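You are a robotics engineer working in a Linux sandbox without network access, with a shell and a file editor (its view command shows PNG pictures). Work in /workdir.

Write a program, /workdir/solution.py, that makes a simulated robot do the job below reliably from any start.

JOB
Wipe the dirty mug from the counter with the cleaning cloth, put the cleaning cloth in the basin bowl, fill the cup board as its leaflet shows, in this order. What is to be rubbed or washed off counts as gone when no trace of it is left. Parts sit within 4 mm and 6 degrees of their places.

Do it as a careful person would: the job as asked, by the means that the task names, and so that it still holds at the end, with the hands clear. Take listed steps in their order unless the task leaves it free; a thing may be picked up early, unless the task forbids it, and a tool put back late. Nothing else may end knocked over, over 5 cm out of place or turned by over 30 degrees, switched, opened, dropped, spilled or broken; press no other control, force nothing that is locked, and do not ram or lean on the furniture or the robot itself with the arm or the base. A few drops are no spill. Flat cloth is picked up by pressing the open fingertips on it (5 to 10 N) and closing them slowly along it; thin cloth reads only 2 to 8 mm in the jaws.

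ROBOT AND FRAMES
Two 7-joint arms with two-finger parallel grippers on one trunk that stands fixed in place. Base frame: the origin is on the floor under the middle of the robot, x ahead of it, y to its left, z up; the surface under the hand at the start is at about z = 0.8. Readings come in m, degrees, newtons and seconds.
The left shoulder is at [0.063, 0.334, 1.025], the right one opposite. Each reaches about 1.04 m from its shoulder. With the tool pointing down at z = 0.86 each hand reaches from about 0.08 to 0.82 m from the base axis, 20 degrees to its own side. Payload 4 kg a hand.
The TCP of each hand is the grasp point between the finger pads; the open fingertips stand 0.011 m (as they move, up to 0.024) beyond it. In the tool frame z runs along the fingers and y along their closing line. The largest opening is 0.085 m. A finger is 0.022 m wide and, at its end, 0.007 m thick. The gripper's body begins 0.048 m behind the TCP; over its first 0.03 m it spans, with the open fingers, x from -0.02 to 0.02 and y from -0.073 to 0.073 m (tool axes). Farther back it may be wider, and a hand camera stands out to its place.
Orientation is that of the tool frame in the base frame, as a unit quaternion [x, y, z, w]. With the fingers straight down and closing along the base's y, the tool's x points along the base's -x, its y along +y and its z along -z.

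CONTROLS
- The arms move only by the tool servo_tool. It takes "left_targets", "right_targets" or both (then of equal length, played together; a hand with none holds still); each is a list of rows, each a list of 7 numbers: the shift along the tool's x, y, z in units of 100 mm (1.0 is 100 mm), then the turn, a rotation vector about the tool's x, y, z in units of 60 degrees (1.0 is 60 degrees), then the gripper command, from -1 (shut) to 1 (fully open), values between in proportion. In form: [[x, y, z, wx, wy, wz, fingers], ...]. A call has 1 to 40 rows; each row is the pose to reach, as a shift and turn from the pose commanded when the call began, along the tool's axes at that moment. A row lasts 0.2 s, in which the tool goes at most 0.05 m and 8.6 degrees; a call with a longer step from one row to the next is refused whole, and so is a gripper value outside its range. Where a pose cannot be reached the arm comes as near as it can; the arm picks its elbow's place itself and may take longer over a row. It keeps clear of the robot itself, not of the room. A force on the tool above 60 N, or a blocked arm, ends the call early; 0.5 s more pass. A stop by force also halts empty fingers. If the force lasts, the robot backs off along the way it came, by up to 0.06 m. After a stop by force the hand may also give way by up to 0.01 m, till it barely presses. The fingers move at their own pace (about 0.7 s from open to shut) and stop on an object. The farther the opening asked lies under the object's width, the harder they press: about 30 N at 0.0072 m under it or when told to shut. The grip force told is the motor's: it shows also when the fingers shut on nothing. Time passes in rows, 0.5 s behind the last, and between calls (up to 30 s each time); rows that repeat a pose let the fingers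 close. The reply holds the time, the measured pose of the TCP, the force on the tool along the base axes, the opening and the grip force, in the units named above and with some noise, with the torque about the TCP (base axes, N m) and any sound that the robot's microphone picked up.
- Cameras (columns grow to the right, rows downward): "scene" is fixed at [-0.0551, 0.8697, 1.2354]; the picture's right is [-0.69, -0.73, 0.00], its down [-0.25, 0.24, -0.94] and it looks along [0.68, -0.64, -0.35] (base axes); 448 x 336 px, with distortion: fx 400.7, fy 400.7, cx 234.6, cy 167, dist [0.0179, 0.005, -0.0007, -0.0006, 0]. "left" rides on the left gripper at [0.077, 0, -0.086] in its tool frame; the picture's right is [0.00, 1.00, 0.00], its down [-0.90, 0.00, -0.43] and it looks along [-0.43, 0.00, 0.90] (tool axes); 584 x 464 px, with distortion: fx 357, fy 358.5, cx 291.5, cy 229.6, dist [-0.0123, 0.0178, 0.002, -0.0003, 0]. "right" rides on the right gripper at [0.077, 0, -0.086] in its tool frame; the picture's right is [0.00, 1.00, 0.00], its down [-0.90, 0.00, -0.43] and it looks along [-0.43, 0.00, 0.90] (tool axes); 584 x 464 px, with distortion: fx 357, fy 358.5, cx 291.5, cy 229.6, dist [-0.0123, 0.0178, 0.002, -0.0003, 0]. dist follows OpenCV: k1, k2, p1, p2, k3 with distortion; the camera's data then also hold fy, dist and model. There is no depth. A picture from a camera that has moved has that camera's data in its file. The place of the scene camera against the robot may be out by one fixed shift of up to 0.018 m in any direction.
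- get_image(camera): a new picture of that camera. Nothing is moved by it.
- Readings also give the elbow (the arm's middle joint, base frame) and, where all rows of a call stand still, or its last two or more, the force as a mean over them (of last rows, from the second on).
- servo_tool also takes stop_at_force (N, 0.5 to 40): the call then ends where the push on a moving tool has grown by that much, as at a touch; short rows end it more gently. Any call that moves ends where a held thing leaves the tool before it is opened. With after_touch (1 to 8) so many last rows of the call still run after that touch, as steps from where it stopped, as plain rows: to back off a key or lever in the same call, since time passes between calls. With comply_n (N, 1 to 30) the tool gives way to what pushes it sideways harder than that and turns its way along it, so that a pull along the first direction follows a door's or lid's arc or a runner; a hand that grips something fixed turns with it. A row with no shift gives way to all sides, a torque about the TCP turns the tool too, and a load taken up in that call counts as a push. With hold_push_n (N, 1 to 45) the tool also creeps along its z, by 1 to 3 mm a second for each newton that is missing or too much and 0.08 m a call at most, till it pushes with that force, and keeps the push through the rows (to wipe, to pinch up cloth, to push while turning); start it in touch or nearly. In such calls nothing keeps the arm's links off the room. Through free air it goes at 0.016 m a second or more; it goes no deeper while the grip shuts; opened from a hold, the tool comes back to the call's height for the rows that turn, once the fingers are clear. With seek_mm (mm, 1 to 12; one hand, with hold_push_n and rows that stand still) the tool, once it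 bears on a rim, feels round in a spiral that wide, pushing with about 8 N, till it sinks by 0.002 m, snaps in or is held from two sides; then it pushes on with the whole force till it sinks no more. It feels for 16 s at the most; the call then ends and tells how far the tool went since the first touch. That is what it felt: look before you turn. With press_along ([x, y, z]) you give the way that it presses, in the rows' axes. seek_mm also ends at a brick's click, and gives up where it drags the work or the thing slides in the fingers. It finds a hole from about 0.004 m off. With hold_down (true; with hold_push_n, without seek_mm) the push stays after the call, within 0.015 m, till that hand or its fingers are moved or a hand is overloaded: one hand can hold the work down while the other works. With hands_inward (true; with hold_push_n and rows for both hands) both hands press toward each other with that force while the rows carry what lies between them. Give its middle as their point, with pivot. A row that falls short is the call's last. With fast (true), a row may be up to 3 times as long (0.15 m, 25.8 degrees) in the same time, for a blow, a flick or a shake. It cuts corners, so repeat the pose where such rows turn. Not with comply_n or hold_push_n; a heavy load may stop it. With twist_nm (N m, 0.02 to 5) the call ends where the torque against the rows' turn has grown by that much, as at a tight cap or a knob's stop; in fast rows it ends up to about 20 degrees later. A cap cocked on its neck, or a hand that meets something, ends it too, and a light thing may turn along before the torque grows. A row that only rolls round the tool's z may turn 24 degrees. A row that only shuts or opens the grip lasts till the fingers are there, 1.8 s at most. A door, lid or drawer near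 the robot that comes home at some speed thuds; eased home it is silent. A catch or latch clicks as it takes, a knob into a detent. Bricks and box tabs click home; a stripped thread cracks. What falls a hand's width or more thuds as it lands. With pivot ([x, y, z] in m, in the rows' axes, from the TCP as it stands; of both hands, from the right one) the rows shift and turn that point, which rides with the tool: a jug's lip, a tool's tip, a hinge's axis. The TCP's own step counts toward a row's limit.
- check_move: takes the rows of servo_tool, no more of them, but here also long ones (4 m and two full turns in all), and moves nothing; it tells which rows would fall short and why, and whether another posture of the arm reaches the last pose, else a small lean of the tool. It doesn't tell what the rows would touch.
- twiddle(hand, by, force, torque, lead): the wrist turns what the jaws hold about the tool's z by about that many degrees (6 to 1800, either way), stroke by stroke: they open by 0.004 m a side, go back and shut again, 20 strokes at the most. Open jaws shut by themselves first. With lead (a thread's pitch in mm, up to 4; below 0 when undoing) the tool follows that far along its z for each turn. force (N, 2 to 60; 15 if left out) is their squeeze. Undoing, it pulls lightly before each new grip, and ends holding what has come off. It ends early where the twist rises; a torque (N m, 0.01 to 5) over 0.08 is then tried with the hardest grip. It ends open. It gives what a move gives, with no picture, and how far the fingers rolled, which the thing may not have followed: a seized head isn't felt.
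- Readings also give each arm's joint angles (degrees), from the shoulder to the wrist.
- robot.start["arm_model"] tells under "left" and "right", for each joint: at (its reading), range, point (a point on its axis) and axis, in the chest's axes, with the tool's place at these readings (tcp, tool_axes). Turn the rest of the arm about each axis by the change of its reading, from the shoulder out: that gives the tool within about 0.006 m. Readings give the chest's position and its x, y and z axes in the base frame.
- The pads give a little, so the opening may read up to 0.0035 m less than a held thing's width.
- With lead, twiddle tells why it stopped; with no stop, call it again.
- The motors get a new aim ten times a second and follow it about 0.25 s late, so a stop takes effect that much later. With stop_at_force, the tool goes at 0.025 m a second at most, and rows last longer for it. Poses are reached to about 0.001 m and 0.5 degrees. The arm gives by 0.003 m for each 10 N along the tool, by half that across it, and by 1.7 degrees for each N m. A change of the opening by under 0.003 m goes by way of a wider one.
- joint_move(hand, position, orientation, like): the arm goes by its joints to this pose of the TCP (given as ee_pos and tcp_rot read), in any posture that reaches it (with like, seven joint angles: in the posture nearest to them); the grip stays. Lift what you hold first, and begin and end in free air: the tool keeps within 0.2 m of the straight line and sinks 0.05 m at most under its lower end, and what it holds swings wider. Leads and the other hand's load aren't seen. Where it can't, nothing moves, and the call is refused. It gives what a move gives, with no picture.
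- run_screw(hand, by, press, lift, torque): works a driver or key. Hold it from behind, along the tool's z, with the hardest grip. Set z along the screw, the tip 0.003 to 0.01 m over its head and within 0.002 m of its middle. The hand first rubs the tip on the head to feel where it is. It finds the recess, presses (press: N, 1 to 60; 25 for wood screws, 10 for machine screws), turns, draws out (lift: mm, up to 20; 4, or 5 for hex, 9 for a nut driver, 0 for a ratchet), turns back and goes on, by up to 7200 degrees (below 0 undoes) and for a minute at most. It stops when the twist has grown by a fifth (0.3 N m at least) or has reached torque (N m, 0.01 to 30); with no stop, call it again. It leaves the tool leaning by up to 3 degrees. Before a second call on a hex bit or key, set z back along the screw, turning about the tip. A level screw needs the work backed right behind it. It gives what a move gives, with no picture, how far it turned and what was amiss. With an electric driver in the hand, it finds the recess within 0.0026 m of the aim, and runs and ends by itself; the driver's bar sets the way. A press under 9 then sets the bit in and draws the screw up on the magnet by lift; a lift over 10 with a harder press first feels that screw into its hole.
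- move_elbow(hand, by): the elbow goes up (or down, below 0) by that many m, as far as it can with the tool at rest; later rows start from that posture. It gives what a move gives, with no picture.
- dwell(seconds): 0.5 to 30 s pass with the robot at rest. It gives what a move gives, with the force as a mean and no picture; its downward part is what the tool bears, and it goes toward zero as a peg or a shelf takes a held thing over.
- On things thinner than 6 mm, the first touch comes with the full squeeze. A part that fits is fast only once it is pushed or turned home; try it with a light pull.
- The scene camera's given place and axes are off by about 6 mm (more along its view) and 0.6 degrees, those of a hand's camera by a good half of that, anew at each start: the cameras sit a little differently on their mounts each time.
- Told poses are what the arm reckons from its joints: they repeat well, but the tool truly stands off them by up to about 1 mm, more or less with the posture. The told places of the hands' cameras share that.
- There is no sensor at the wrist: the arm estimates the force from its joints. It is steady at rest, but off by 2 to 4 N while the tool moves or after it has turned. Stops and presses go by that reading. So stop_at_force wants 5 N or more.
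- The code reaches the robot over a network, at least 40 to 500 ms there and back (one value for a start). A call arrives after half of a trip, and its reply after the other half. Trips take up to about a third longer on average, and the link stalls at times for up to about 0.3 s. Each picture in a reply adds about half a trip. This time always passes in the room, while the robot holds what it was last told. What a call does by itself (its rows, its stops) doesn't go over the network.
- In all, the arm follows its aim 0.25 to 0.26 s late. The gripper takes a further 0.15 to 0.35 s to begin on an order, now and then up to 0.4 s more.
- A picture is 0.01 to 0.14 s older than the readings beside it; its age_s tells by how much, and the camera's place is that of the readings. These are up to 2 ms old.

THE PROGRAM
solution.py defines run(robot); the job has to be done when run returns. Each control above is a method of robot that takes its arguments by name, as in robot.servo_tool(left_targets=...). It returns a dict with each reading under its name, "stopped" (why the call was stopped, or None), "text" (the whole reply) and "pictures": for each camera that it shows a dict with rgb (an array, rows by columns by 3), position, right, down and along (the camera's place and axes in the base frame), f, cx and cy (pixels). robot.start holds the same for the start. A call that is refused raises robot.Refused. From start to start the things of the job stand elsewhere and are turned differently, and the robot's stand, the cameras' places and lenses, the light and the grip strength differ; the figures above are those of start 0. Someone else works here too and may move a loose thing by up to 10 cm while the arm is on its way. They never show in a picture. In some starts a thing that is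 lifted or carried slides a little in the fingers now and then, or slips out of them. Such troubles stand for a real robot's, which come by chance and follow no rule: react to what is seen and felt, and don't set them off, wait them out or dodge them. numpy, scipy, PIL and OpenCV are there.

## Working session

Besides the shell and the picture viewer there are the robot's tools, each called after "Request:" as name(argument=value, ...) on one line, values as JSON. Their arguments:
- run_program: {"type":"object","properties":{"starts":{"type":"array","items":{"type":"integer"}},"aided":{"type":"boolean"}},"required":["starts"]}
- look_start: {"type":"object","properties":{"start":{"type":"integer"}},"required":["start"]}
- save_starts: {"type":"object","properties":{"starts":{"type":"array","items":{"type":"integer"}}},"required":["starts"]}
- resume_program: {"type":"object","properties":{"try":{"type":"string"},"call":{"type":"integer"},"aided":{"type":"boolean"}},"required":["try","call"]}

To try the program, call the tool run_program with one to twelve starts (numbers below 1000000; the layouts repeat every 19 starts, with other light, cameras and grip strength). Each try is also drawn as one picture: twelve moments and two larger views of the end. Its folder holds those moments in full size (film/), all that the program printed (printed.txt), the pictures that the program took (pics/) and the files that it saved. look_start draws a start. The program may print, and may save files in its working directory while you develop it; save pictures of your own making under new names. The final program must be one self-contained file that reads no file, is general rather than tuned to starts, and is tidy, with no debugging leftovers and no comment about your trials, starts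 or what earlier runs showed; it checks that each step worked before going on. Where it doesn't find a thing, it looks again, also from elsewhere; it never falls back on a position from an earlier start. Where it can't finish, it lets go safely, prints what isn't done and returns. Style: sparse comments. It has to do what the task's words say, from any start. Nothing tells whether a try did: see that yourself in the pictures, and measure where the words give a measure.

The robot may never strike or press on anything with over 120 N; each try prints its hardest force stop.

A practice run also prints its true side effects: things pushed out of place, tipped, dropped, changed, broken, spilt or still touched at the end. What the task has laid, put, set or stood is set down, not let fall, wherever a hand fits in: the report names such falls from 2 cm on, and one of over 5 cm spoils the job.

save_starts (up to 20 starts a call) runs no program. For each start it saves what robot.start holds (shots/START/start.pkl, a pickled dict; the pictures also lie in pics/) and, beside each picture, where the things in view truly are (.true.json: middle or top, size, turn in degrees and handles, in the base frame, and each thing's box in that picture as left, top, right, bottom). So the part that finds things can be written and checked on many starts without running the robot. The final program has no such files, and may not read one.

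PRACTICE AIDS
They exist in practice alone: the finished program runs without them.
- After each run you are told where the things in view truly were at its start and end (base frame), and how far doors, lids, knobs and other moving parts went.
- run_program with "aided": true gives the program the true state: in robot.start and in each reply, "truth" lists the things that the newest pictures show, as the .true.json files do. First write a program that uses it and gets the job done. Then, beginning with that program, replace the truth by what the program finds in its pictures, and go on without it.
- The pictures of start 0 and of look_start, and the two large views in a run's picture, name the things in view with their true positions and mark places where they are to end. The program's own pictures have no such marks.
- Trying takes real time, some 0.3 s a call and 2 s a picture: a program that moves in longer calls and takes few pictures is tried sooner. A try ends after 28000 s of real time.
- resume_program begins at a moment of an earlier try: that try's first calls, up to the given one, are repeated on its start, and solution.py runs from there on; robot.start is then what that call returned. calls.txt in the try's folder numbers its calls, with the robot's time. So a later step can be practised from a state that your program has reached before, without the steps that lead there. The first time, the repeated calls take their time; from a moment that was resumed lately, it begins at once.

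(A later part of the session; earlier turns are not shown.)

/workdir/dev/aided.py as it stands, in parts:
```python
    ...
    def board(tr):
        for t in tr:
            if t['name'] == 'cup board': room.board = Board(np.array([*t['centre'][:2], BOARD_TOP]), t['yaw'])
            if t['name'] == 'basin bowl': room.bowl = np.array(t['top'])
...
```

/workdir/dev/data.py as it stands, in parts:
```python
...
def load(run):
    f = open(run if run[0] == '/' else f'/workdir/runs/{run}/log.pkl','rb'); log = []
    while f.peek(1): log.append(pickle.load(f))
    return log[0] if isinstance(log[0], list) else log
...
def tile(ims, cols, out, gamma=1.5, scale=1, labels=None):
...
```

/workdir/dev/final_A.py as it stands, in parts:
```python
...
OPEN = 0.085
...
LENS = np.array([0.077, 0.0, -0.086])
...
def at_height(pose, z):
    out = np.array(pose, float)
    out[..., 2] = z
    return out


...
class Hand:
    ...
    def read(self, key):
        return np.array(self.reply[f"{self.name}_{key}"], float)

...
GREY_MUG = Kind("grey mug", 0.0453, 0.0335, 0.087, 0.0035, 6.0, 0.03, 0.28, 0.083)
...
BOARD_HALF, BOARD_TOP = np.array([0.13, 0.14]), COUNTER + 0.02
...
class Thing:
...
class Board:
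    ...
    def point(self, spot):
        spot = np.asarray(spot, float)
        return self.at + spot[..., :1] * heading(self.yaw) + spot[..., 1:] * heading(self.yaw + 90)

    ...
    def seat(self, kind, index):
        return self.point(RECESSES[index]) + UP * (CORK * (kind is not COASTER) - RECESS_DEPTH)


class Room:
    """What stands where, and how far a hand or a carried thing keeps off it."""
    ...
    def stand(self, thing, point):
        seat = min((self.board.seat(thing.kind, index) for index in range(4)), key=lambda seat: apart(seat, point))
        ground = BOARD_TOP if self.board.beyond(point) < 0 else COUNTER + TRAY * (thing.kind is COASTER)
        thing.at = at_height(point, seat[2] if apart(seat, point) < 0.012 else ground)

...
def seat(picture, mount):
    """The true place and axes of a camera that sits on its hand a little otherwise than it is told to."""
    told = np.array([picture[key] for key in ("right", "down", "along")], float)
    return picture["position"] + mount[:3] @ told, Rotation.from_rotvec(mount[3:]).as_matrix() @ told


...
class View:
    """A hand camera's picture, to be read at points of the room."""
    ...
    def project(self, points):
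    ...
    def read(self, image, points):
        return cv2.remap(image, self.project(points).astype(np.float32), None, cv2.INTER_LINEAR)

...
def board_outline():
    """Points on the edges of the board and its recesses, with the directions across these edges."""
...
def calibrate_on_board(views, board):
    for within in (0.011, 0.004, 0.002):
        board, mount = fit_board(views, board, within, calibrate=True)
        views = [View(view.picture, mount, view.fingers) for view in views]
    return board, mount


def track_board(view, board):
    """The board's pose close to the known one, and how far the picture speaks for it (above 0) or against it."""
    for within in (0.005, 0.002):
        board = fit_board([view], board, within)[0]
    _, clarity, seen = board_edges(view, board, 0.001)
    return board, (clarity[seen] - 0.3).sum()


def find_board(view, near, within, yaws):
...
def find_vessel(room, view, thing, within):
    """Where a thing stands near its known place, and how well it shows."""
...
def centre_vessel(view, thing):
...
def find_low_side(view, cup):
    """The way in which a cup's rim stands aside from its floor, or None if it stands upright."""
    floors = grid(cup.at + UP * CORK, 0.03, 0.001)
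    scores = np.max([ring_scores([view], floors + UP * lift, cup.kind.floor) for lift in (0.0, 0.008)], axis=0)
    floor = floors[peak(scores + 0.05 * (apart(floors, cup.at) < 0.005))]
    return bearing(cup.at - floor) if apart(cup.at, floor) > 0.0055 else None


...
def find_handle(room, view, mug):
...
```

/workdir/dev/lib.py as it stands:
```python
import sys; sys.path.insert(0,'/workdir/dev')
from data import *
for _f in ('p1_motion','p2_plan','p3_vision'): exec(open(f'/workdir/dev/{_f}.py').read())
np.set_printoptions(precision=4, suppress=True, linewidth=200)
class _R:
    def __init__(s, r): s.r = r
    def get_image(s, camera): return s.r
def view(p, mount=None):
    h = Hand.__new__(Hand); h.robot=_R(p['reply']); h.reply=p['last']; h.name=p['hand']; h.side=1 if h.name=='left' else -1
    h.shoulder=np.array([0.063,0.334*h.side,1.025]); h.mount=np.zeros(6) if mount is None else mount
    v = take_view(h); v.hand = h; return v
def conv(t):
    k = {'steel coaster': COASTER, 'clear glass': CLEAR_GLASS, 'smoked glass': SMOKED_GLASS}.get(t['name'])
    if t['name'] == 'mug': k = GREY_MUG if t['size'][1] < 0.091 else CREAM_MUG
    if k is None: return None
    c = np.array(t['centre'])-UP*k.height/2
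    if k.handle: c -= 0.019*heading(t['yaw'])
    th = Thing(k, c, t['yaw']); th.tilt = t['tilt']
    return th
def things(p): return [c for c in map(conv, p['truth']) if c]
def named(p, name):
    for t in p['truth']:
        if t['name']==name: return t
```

View /workdir/runs/017_start1002/film.png

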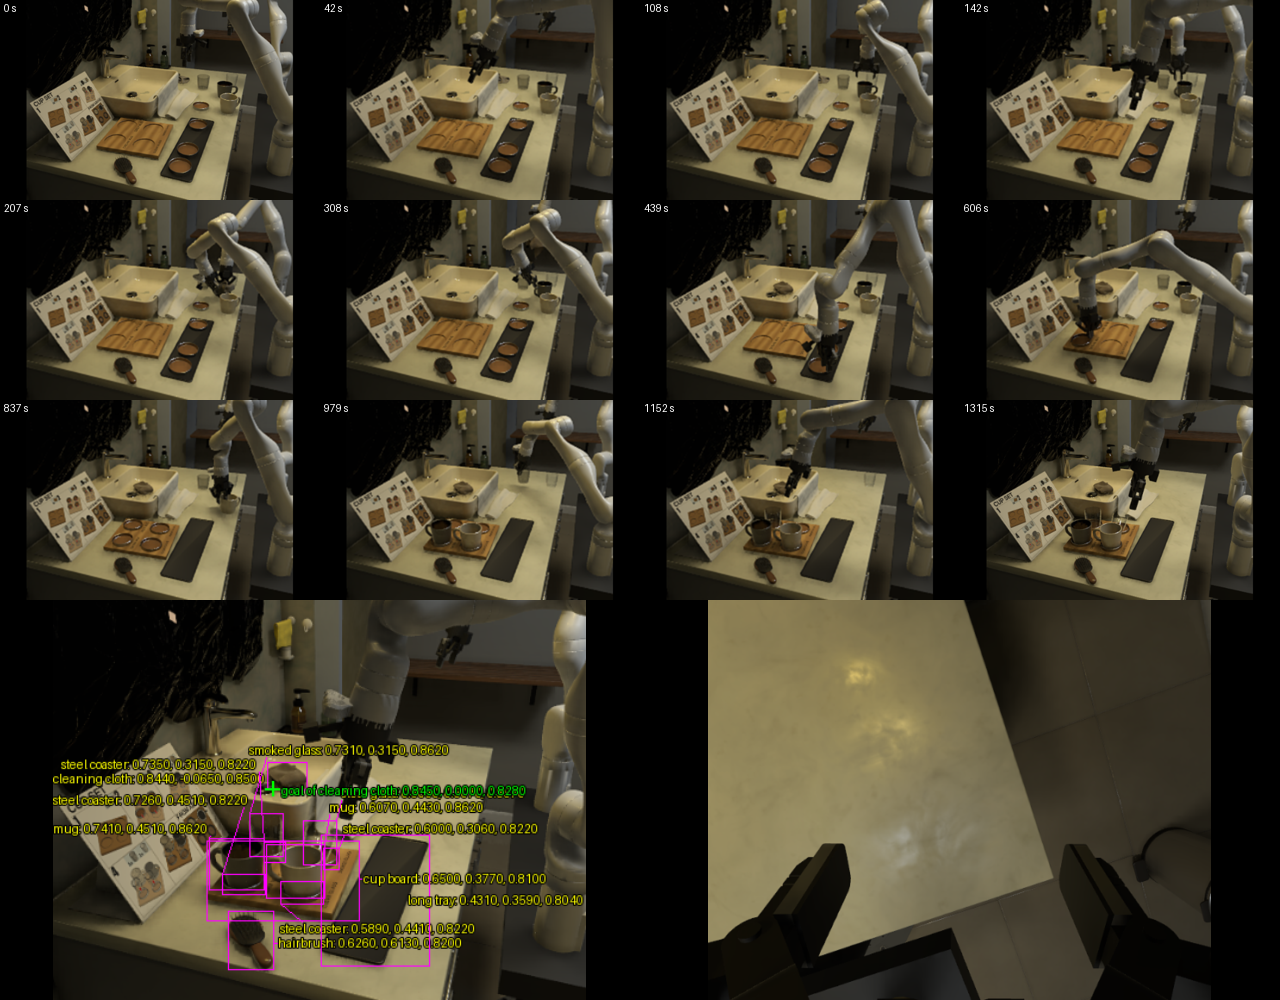

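View /workdir/runs/017_start1004/film.png

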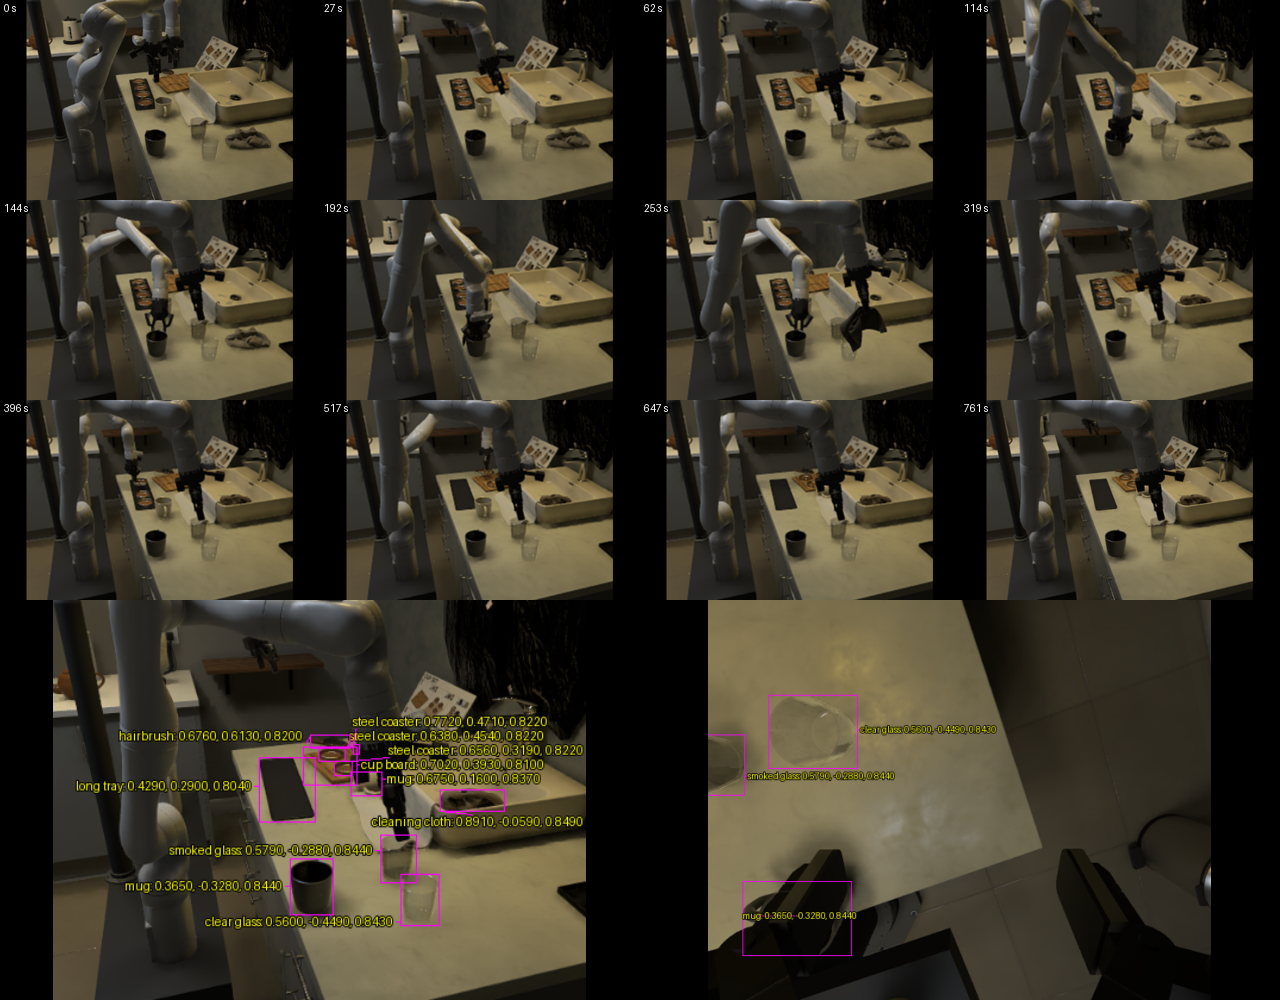

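View /workdir/runs/017_start1008/film.png

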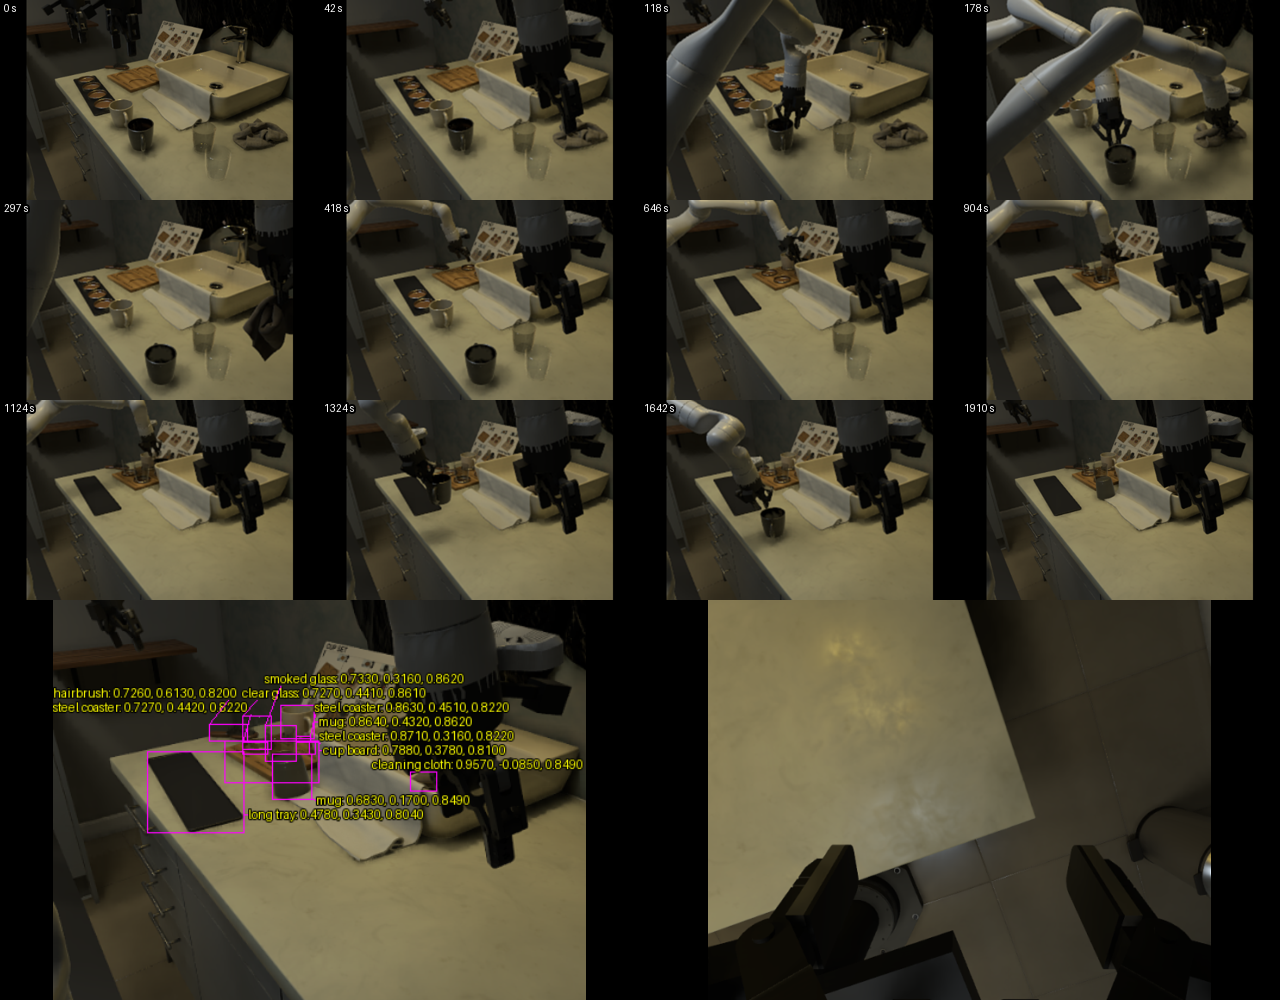

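```bash
cd /workdir && cat >> dev/lib.py <<'EOF'
import json, os
def shots(run):
    return sorted(f[:-5] for f in glob.glob(f'/workdir/runs/{run}/pics/*.json') if 'true' not in f and '/000_' not in f)
def raw(f):
    pic = {k: np.array(v) if isinstance(v, list) else v for k, v in json.load(open(f+'.json')).items()}
    pic['rgb'] = cv2.imread(f+'.png')[..., ::-1].copy(); return pic
def rawview(f, mount=None, gap=OPEN):
    """a View from an unlogged run's picture file"""
    pic = raw(f); h = f.split('_')[-1]; a = np.radians(25.5)
    R = np.array([pic[k] for k in ('right','down','along')]).T @ np.array([[0,1,0],[-np.cos(a),0,-np.sin(a)],[-np.sin(a),0,np.cos(a)]])
    last = {h+'_tcp_rot': Rotation.from_matrix(R).as_quat(), h+'_ee_pos': pic['position']-R@LENS, h+'_finger_gap': gap}
    return view(dict(reply={'pictures': {h: pic}}, last=last, hand=h), mount)
EOF
cat > /tmp/a.py <<'EOF'
exec(open('/workdir/dev/lib.py').read())
S=shots('017_start1002'); L=[f for f in S if f.endswith('left')][:4]; ims=[]
for f in L:
    v=rawview(f); print(f[-8:], v.lens)
    for y0 in (-90,0,90,180):
        b,e=find_board(v, at_height(v.lens,BOARD_TOP),0.18,np.arange(y0-45.,y0+45,1.5)); print('   ',y0,b,e)
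    b,e=find_board(v, at_height(v.lens,BOARD_TOP),0.18,np.arange(0.,360,1.5)); print('  all',b,e)
    im=v.rgb.astype(np.uint8)
    for p in v.project(b.point(board_outline()[0])): cv2.circle(im,tuple(map(int,p)),1,(0,255,0),-1)
    ims.append(im)
tile(ims,2,'/tmp/a.png')
EOF
python3 /tmp/a.py
```

```text
023_left [0.6268 0.364  1.2194]
    -90 Board(at=array([0.6847, 0.3813, 0.82  ]), yaw=np.float64(-87.15030300880927)) 12.065509291572816
    0 Board(at=array([0.6925, 0.37  , 0.82  ]), yaw=np.float64(3.2601859280788816)) 30.026223135995394
    90 Board(at=array([0.7049, 0.3814, 0.82  ]), yaw=np.float64(92.91658453351707)) -5.092013421751329
    180 Board(at=array([0.692 , 0.3953, 0.82  ]), yaw=np.float64(-176.86426641564734)) 17.905433321892232
  all Board(at=array([0.6847, 0.3813, 0.82  ]), yaw=np.float64(-87.15030300880927)) 12.065509291572816
026_left [0.6727 0.3    1.1183]
    -90 Board(at=array([0.6897, 0.3828, 0.82  ]), yaw=np.float64(-86.9644051811263)) -6.133277464573329
    0 Board(at=array([0.6961, 0.3662, 0.82  ]), yaw=np.float64(3.3187722037322276)) 1.7339461704363939
    90 Board(at=array([0.7053, 0.384 , 0.82  ]), yaw=np.float64(93.52850725340969)) -7.9450175073684655
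    180 Board(at=array([0.6944, 0.3933, 0.82  ]), yaw=np.float64(-176.69538450716834)) 6.154438442585528
  all Board(at=array([0.6944, 0.3933, 0.82  ]), yaw=np.float64(-176.69538450716834)) 6.154438442585528
028_left [0.7123 0.37   1.0389]
    -90 Board(at=array([0.6732, 0.3752, 0.82  ]), yaw=np.float64(-86.54730020815013)) -23.620362646939956
    0 Board(at=array([0.6956, 0.3667, 0.82  ]), yaw=np.float64(3.1377660731283292)) -1.9860084561296731
    90 Board(at=array([0.7053, 0.3781, 0.82  ]), yaw=np.float64(92.44872738688231)) -8.655258923770452
    180 Board(at=array([0.6812, 0.3658, 0.82  ]), yaw=np.float64(-176.82431032610074)) -9.387803379962714
  all Board(at=array([0.6956, 0.3667, 0.82  ]), yaw=np.float64(3.1377660731283292)) -1.9860084561296731
031_left [0.6727 0.4395 1.1191]
    -90 Board(at=array([0.6829, 0.3789, 0.82  ]), yaw=np.float64(-86.49361179051678)) 0.5929958435765013
    0 Board(at=array([0.6904, 0.3695, 0.82  ]), yaw=np.float64(3.312711509530102)) 12.415972228231842
    90 Board(at=array([0.6995, 0.3824, 0.82  ]), yaw=np.float64(93.23188089427397)) -12.355129045498034
    180 Board(at=array([0.689 , 0.3941, 0.82  ]), yaw=np.float64(-176.96818909298642)) -7.9361654651863525
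  all Board(at=array([0.6904, 0.3695, 0.82  ]), yaw=np.float64(3.312711509530102)) 12.415972228231842
```

View /tmp/a.png

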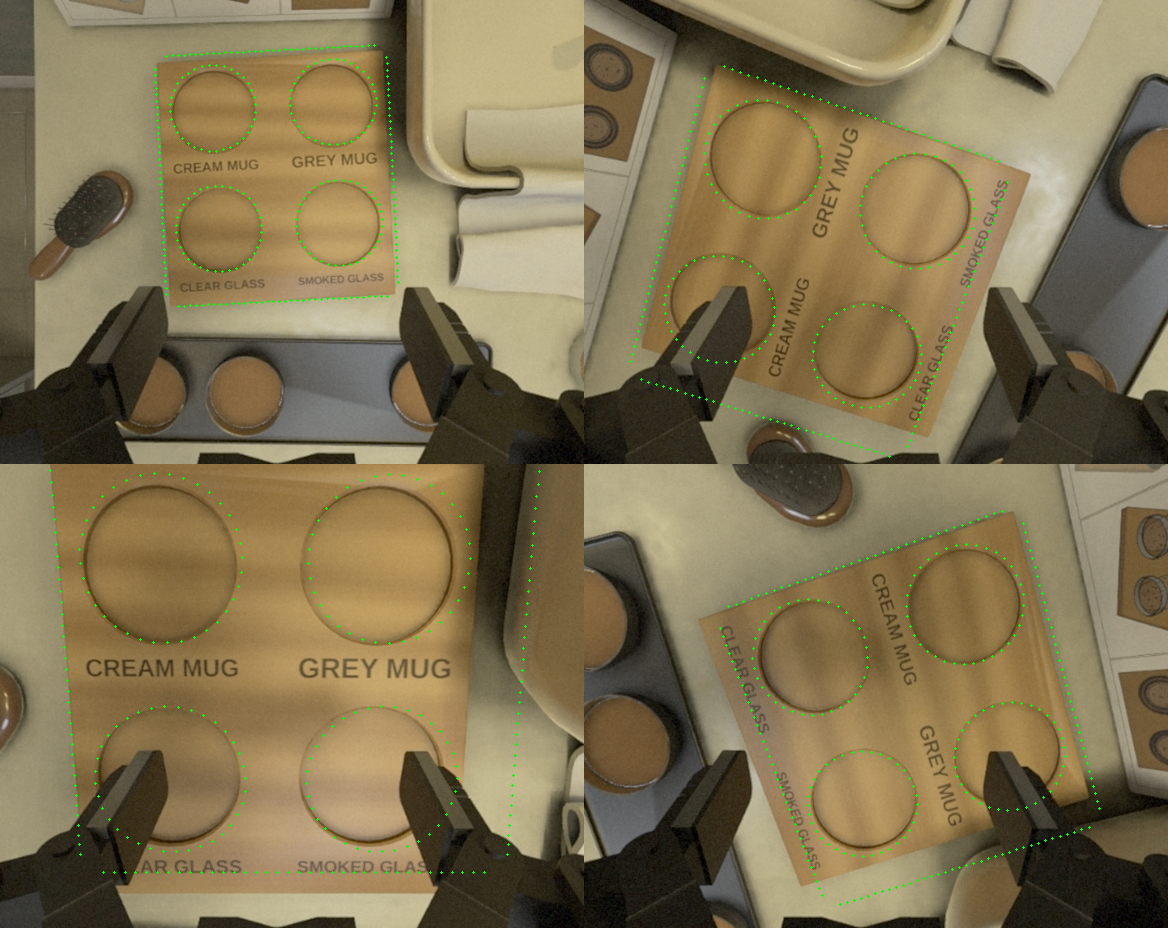

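```bash
cd /workdir && python3 - <<'EOF'
import re,glob,numpy as np
M=[]
for f in sorted(glob.glob('runs/01[3-6]*/printed.txt')):
    L=open(f).read().split('\n')
    b=[round(float(l.split()[-1])) for l in L if l.startswith('DBG board')]
    for l in L:
        if l.startswith('DBG cal'):
            m=np.array(re.search(r'\) \[([^\]]*)\]',l)[1].split(),float); M.append(m); ev=[round(float(x)) for x in re.findall(r'\), (-?[\d.]+)\)',l)]
            if abs(m[2])>0.005 or min(b)<45: print(f[5:18],(m*1000).round(1),b,ev)
M=np.array(M)*1000; print(len(M),M.mean(0).round(1),M.std(0).round(1),np.abs(M).max(0))
EOF
cat > /tmp/a.py <<'EOF'
exec(open('/workdir/dev/lib.py').read())
S=shots('017_start1002'); L=[f for f in S if f.endswith('left')][:4]
V=[rawview(f) for f in L[1:]]
b=Board(np.array([0.6847, 0.3813, 0.82]),-87.15)
for k in range(3):
    b,m=calibrate_on_board(V,b); V=[View(v.picture,m,v.fingers) for v in V]; print(b,m,[round(track_board(v,b)[1]) for v in V])
EOF
python3 /tmp/a.py
```

```text
013_start0/pr [ 2.2  0.4 -5.9 -1.8  0.2  0.8] [42] [99, 61, 78]
013_start4/pr [ 0.2  2.   5.7  4.4  2.9 -0. ] [36] [94, 79, 98]
013_start9/pr [ 1.   3.3 -8.3  3.1 -1.5  0.5] [27] [91, 76, 91]
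014_start4/pr [ 0.3  1.5  5.6  5.3  3.1 -0.1] [36] [96, 78, 101]
014_start8/pr [  0.4   0.9 -10.6   3.4  -0.5   0.4] [-3, 34] [109, 82, 91]
015_start2/pr [ 0.1 -1.1 -6.2 -3.8  2.3 -0. ] [48] [97, 83, 100]
015_start38/p [-0.8  1.7  4.6  2.2  5.   0.1] [44] [104, 62, 88]
015_start41/p [ 1.   1.9 -8.3 -2.   1.7  0.5] [22] [102, 79, 88]
015_start51/p [-3.3  3.   7.5 -3.1  0.5 -0.1] [21] [100, 73, 88]
015_start8/pr [  0.4   1.3 -10.7   2.5  -0.3   0.3] [2, 33] [108, 82, 91]
016_start2/pr [-0.  -1.  -6.3 -3.8  2.   0. ] [48] [97, 83, 99]
016_start42/p [-5.9 -2.1 -5.7 -0.6  2.2 -0.4] [64] [94, 81, 101]
016_start47/p [-0.   1.4 -6.3  5.9 -7.8  0.4] [63] [97, 78, 93]
016_start48/p [ 0.2  1.5 -7.4 -1.6  0.3  0.2] [38] [99, 79, 94]
016_start63/p [ 0.2 -0.9 -5.8  0.8 -0.5  0. ] [63] [97, 87, 105]
48 [ 0.1  1.2 -1.5 -0.4  0.4  0.3] [1.9 1.9 4.4 3.  2.6 0.4] [ 5.9  4.3 10.7  6.8  7.8  1.4]
Board(at=array([0.6826, 0.3795, 0.82  ]), yaw=np.float64(-86.89608745582746)) [ 0.0028  0.0009 -0.0106  0.0013 -0.0013  0.0005] [87, 77, 93]
Board(at=array([0.6826, 0.3795, 0.82  ]), yaw=np.float64(-86.89601007642177)) [ 0.0028  0.0009 -0.0106  0.0014 -0.0012  0.0005] [87, 77, 93]
Board(at=array([0.6826, 0.3795, 0.82  ]), yaw=np.float64(-86.89276593631529)) [ 0.0028  0.0009 -0.0106  0.0014 -0.0013  0.0005] [87, 77, 93]
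```

```bash
cd /workdir && cat >> dev/lib.py <<'EOF'
def recal(run, board):
    L=[f for f in shots(run) if f.endswith('left')]; k=next(i for i,f in enumerate(L) if raw(f)['position'][2]<1.15)
    return calibrate_on_board([rawview(f) for f in L[k:k+3]], Board(np.array([*board[:2],BOARD_TOP]),board[2]))
EOF
cat > /tmp/a.py <<'EOF'
exec(open('/workdir/dev/lib.py').read())
run='017_start1008'; b,m=recal(run,(0.756,0.372,-86)); print(b,m)
T={int(l.split()[0])+2:l.split()[1] for l in open(f'/workdir/runs/{run}/calls.txt') if l[0].isdigit()}
S=[f for f in shots(run) if f.endswith('left')]
print([(f[-8:-5],tuple(raw(f)['position'].round(2).tolist())) for f in S[8:]])
EOF
python3 /tmp/a.py; tail -3 runs/017_start1008/calls.txt
```

```text
Board(at=array([0.7571, 0.3719, 0.82  ]), yaw=np.float64(-85.92463405510476)) [-0.0001  0.0012 -0.0033  0.0017  0.0058  0.0003]
[('044', (0.47, -0.01, 1.06)), ('046', (0.46, -0.18, 1.06)), ('049', (0.46, -0.18, 1.06)), ('099', (0.43, -0.35, 1.06)), ('101', (0.43, -0.35, 1.06)), ('118', (0.43, -0.35, 1.06)), ('130', (0.76, 0.37, 1.15)), ('132', (0.78, 0.37, 0.98)), ('141', (0.74, 0.4, 1.15)), ('143', (0.76, 0.4, 0.98)), ('151', (0.73, 0.4, 1.15)), ('153', (0.5, 0.51, 0.99)), ('155', (0.5, 0.56, 0.97)), ('161', (0.87, 0.36, 1.01)), ('167', (0.87, 0.31, 1.0)), ('169', (0.48, 0.4, 0.99)), ('172', (0.51, 0.44, 0.97)), ('177', (0.87, 0.5, 1.01)), ('184', (0.86, 0.45, 1.0)), ('186', (0.47, 0.29, 0.99)), ('188', (0.5, 0.37, 0.94)), ('193', (0.76, 0.39, 0.98)), ('200', (0.74, 0.31, 1.0)), ('202', (0.46, 0.17, 0.99)), ('204', (0.52, 0.1, 0.94)), ('210', (0.77, 0.36, 0.98)), ('216', (0.73, 0.44, 1.0)), ('218', (0.47, -0.01, 1.06)), ('220', (0.47, 0.05, 1.04)), ('225', (0.47, 0.05, 1.04)), ('227', (0.85, 0.51, 1.06)), ('233', (0.86, 0.45, 1.07)), ('236',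 (0.85, 0.51, 1.06)), ('240', (0.85, 0.51, 1.06)), ('242', (0.85, 0.51, 1.06)), ('248', (0.86, 0.45, 1.08)), ('267', (0.47, -0.09, 1.06)), ('269', (0.53, -0.06, 1.04)), ('273', (0.53, -0.07, 1.13)), ('276', (0.85, 0.37, 1.13)), ('282', (0.87, 0.31, 1.07)), ('284', (0.79, 0.38, 1.15)), ('286', (0.84, 0.26, 1.06)), ('300', (0.87, 0.32, 1.07)), ('318', (0.47, -0.09, 1.06)), ('320', (0.5, -0.01, 1.01)), ('325', (0.5, -0.01, 1.01)), ('327', (0.76, 0.39, 1.03)), ('333', (0.74, 0.31, 1.07)), ('351', (0.47, -0.09, 1.05)), ('353', (0.5, -0.01, 1.01)), ('357', (0.5, -0.01, 1.01)), ('360', (0.73, 0.53, 1.03)), ('366', (0.73, 0.44, 1.07)), ('368', (0.86, 0.45, 1.07)), ('370', (0.87, 0.32, 1.07)), ('372', (0.79, 0.38, 1.15)), ('374', (0.85, 0.37, 1.06)), ('378', (0.85, 0.37, 1.13)), ('386', (0.47, -0.09, 1.06)), ('388', (0.44, -0.04, 1.04)), ('392', (0.45, -0.04, 1.13)), ('394', (0.85, 0.37, 1.13)), ('401', (0.87, 0.31, 1.07)), ('403', (0.79, 0.38, 1.15)), ('405', (0.85, 0.37, 1.06)), ('409', (0.85, 0.37, 1.13)), ('417', (0.47, -0.09, 1.06)), ('419', (0.45, -0.04, 1.04)), ('423', (0.45, -0.04, 1.13)), ('425', (0.85, 0.37, 1.13)), ('431', (0.87, 0.31, 1.07)), ('434', (0.86, 0.37, 1.06)), ('438', (0.86, 0.37, 1.13)), ('445', (0.44, -0.06, 1.06)), ('447', (0.42, -0.01, 1.04)), ('451', (0.43, -0.01, 1.13)), ('454', (0.85, 0.37, 1.13)), ('460', (0.87, 0.31, 1.07)), ('462', (0.85, 0.37, 1.06)), ('466', (0.85, 0.37, 1.13)), ('468', (0.85, 0.37, 1.13)), ('474', (0.87, 0.31, 1.07)), ('476', (0.79, 0.38, 1.15)), ('479', (0.85, 0.37, 1.06)), ('483', (0.85, 0.37, 1.13)), ('500', (0.44, -0.06, 1.06)), ('502', (0.5, -0.07, 1.04)), ('507', (0.5, -0.07, 1.13)), ('509', (0.85, 0.37, 1.13)), ('515', (0.87, 0.31, 1.07)), ('517', (0.79, 0.38, 1.15)), ('519', (0.85, 0.37, 1.06)), ('523', (0.85, 0.37, 1.13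)), ('531', (0.48, -0.09, 1.06)), ('533', (0.45, -0.04, 1.04)), ('537', (0.45, -0.04, 1.13)), ('539', (0.85, 0.37, 1.13)), ('545', (0.87, 0.31, 1.07)), ('547', (0.86, 0.37, 1.06)), ('551', (0.85, 0.37, 1.13)), ('559', (0.44, -0.06, 1.06)), ('561', (0.42, -0.01, 1.04)), ('565', (0.42, -0.01, 1.13)), ('567', (0.85, 0.37, 1.13)), ('573', (0.87, 0.31, 1.07)), ('575', (0.85, 0.37, 1.06)), ('579', (0.85, 0.37, 1.13)), ('582', (0.85, 0.37, 1.13)), ('588', (0.87, 0.31, 1.07)), ('590', (0.79, 0.38, 1.15)), ('592', (0.85, 0.37, 1.06)), ('596', (0.85, 0.37, 1.13)), ('603', (0.44, -0.06, 1.06)), ('605', (0.51, -0.07, 1.04)), ('609', (0.51, -0.07, 1.13)), ('612', (0.85, 0.37, 1.13)), ('628', (0.87, 0.31, 1.07)), ('630', (0.79, 0.38, 1.15)), ('632', (0.85, 0.37, 1.06)), ('636', (0.85, 0.37, 1.13)), ('643', (0.47, -0.09, 1.06)), ('646', (0.45, -0.04, 1.04)), ('650', (0.45, -0.04, 1.13)), ('652', (0.85, 0.37, 1.13)), ('658', (0.87, 0.32, 1.07)), ('660', (0.79, 0.38, 1.15)), ('662', (0.85, 0.37, 1.06)), ('666', (0.85, 0.37, 1.13)), ('673', (0.47, -0.09, 1.06)), ('676', (0.45, -0.04, 1.04)), ('680', (0.45, -0.04, 1.13)), ('682', (0.85, 0.37, 1.13)), ('688', (0.87, 0.31, 1.07)), ('690', (0.85, 0.37, 1.06)), ('694', (0.85, 0.37, 1.13)), ('701', (0.45, -0.06, 1.06)), ('703', (0.42, -0.01, 1.04)), ('707', (0.43, -0.01, 1.13)), ('710', (0.86, 0.37, 1.13)), ('716', (0.87, 0.31, 1.07)), ('718', (0.85, 0.36, 1.06)), ('722', (0.85, 0.36, 1.06)), ('724', (0.85, 0.37, 1.06)), ('730', (0.87, 0.31, 1.07)), ('732', (0.79, 0.38, 1.15)), ('734', (0.84, 0.26, 1.06)), ('747', (0.87, 0.32, 1.07)), ('749', (0.85, 0.37, 1.06)), ('753', (0.85, 0.37, 1.06)), ('755', (0.84, 0.37, 1.06)), ('762', (0.87, 0.31, 1.07)), ('764', (0.85, 0.37, 1.06)), ('768', (0.85, 0.37, 1.06)), ('770', (0.85, 0.37, 1.06)), ('776', (0.87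, 0.31, 1.07)), ('778', (0.79, 0.37, 1.15)), ('780', (0.85, 0.37, 1.06)), ('784', (0.85, 0.37, 1.13)), ('789', (0.79, 0.38, 1.15))]
736 1904.7 s servo_tool
737 1907.8 s servo_tool
738 1909.9 s joint_move
```

```bash
cd /workdir && cat > /tmp/a.py <<'EOF'
exec(open('/workdir/dev/lib.py').read())
run='017_start1008'; m=np.array([-0.0001,0.0012,-0.0033,0.0017,0.0058,0.0003]); D=f'/workdir/runs/{run}/pics/'
ims=[];labs=[]
for n in (130,141,151,161,167,184,216,284,372):
    v=rawview(D+f'{n:03d}_left',m); print(n,find_board(v,np.array([0.76,0.38,BOARD_TOP]),0.1,np.arange(-100.,-70,1.5)))
room=Room(); room.bowl=np.array([0.945,0,0.828]); room.board=Board(np.array([0.788,0.378,BOARD_TOP]),-86.6)
for n in (282,300,370,401,431,460,474,515,545,573,588,628,658,688,716,730,747,762,776):
    v=rawview(D+f'{n:03d}_left',m); t=Thing(GREY_MUG,room.board.seat(GREY_MUG,1)); room.things=[t]
    p,c=find_vessel(room,v,t,0.05); room.stand(t,p); t.at=centre_vessel(v,t); t.yaw=find_handle(room,v,t); ls=find_low_side(v,t)
    print(n,t.at,round(c,2),t.yaw,ls)
    if n in (300,370,401,460): ims.append(v.rgb); labs.append(n)
for n in (151,161,167,276,378): ims.append(raw(D+f'{n:03d}_left')['rgb']); labs.append(n)
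tile(ims,3,'/tmp/a.png',labels=labs,scale=0.8)
EOF
python3 /tmp/a.py
```

```text
130 (Board(at=array([0.7576, 0.3719, 0.82  ]), yaw=np.float64(-85.91219236302744)), np.float64(99.24093665828929))
141 (Board(at=array([0.7392, 0.4009, 0.82  ]), yaw=np.float64(-86.16012015939612)), np.float64(101.8278504726477))
151 (Board(at=array([0.7891, 0.3773, 0.82  ]), yaw=np.float64(-86.42145770401795)), np.float64(81.01006527014079))
161 (Board(at=array([0.7879, 0.3766, 0.82  ]), yaw=np.float64(-86.52000261264716)), np.float64(24.64145112679733))
167 (Board(at=array([0.7882, 0.3758, 0.82  ]), yaw=np.float64(-86.45917103917738)), np.float64(24.869390087630602))
184 (Board(at=array([0.7883, 0.3766, 0.82  ]), yaw=np.float64(-86.33269374600005)), np.float64(33.47023321218789))
216 (Board(at=array([0.7886, 0.377 , 0.82  ]), yaw=np.float64(-86.37226503847548)), np.float64(35.247483517564845))
284 (Board(at=array([0.789 , 0.3772, 0.82  ]), yaw=np.float64(-86.36381994263358)), np.float64(38.895858590435964))
372 (Board(at=array([0.7893, 0.377 , 0.82  ]), yaw=np.float64(-86.45369769130772)), np.float64(34.617399104574005))
282 [0.8704 0.3156 0.818 ] 0.59 93.5 None
300 [0.8696 0.3151 0.818 ] 0.5 93.0 None
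370 [0.8696 0.3158 0.818 ] 0.52 93.0 None
401 [0.8721 0.3156 0.818 ] 0.61 95.0 None
431 [0.8714 0.3131 0.818 ] 0.46 95.0 None
460 [0.8746 0.3183 0.818 ] 0.49 -125.0 None
474 [0.8674 0.3128 0.818 ] 0.54 90.5 None
515 [0.8719 0.3148 0.818 ] 0.58 94.5 None
545 [0.8706 0.3138 0.818 ] 0.46 94.5 None
573 [0.8739 0.3173 0.818 ] 0.56 97.5 None
588 [0.8684 0.3126 0.818 ] 0.6 91.5 None
628 [0.8724 0.3148 0.818 ] 0.52 95.0 None
658 [0.8714 0.3156 0.818 ] 0.6 84.0 None
688 [0.8716 0.3126 0.818 ] 0.48 95.5 None
716 [0.8716 0.3128 0.818 ] 0.41 95.0 -147.9946167919165
730 [0.8759 0.3193 0.818 ] 0.42 87.0 None
747 [0.8721 0.3143 0.818 ] 0.46 95.5 -129.8055710922652
762 [0.8731 0.3196 0.818 ] 0.5 97.0 None
776 [0.8699 0.3138 0.818 ] 0.56 92.5 None
```

View /tmp/a.png

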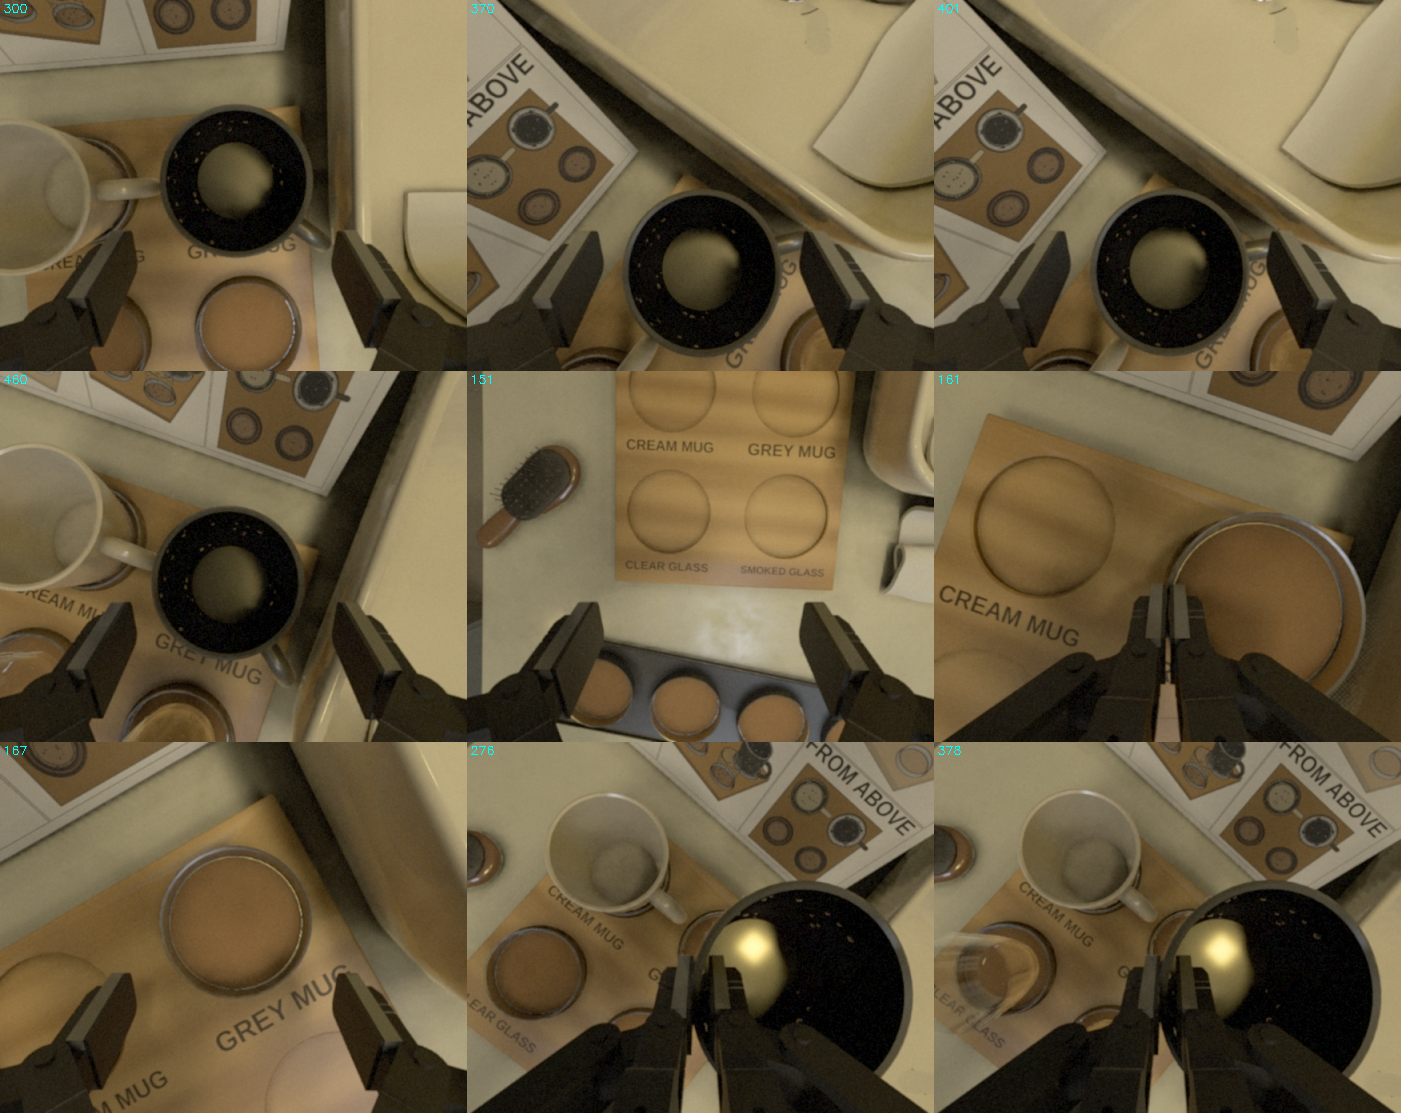

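```bash
cd /workdir
cat > /tmp/a.py <<'EOF'
exec(open('/workdir/dev/lib.py').read())
run='017_start1004'
S=[f for f in shots(run) if f.endswith('left')]
k=max(i for i,f in enumerate(S) if abs(raw(f)['position'][2]-1.06)<0.005 and abs(raw(f)['position'][1]+0.03)<0.02)
print([(f[-8:-5],tuple(raw(f)['position'].round(3).tolist())) for f in S[k-1:k+11]])
tile([raw(f)['rgb'] for f in S[k+1:k+7]],3,'/tmp/a.png',labels=[f[-8:-5] for f in S[k+1:k+7]],scale=0.8)
m=np.array([-0.0001,0.0012,-0.0033,0.0017,0.0058,0.0003])
v=rawview('/workdir/runs/017_start1008/pics/143_left',m,0.056); print(track_board(v,Board(np.array([0.7392,0.4009,.82]),-86.2)))
EOF
python3 /tmp/a.py; sed -n 126,148p runs/017_start1008/calls.txt | tr '\n' ';'
```

```text
[('282', (0.638, 0.452, 1.001)), ('284', (0.483, -0.029, 1.057)), ('286', (0.422, -0.101, 1.012)), ('290', (0.422, -0.1, 1.014)), ('296', (0.701, 0.39, 1.148)), ('308', (0.66, 0.274, 1.077)), ('310', (0.702, 0.392, 1.149)), ('313', (0.659, 0.274, 1.207)), ('315', (0.703, 0.393, 1.149)), ('317', (0.659, 0.274, 1.207)), ('319', (0.703, 0.393, 1.149)), ('321', (0.659, 0.274, 1.207))]
(Board(at=array([0.7396, 0.4012, 0.82  ]), yaw=np.float64(-86.33887708904813)), np.float64(39.383709671767434))
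126 367.5 s servo_tool;127 369.3 s servo_tool;128 375.1 s servo_tool;129 375.4 s get_image;130 378.9 s servo_tool;131 380.9 s servo_tool;132 382.7 s servo_tool;133 384.1 s servo_tool;134 386.9 s servo_tool;135 387.2 s get_image;136 392.2 s servo_tool;137 392.5 s get_image;138 395.9 s servo_tool;139 396.2 s get_image;140 398.9 s servo_tool;141 400.5 s servo_tool;142 402.3 s servo_tool;143 407.8 s servo_tool;144 408.1 s get_image;145 411.6 s servo_tool;146 413.6 s servo_tool;147 415.0 s servo_tool;148 416.4 s servo_tool;
```

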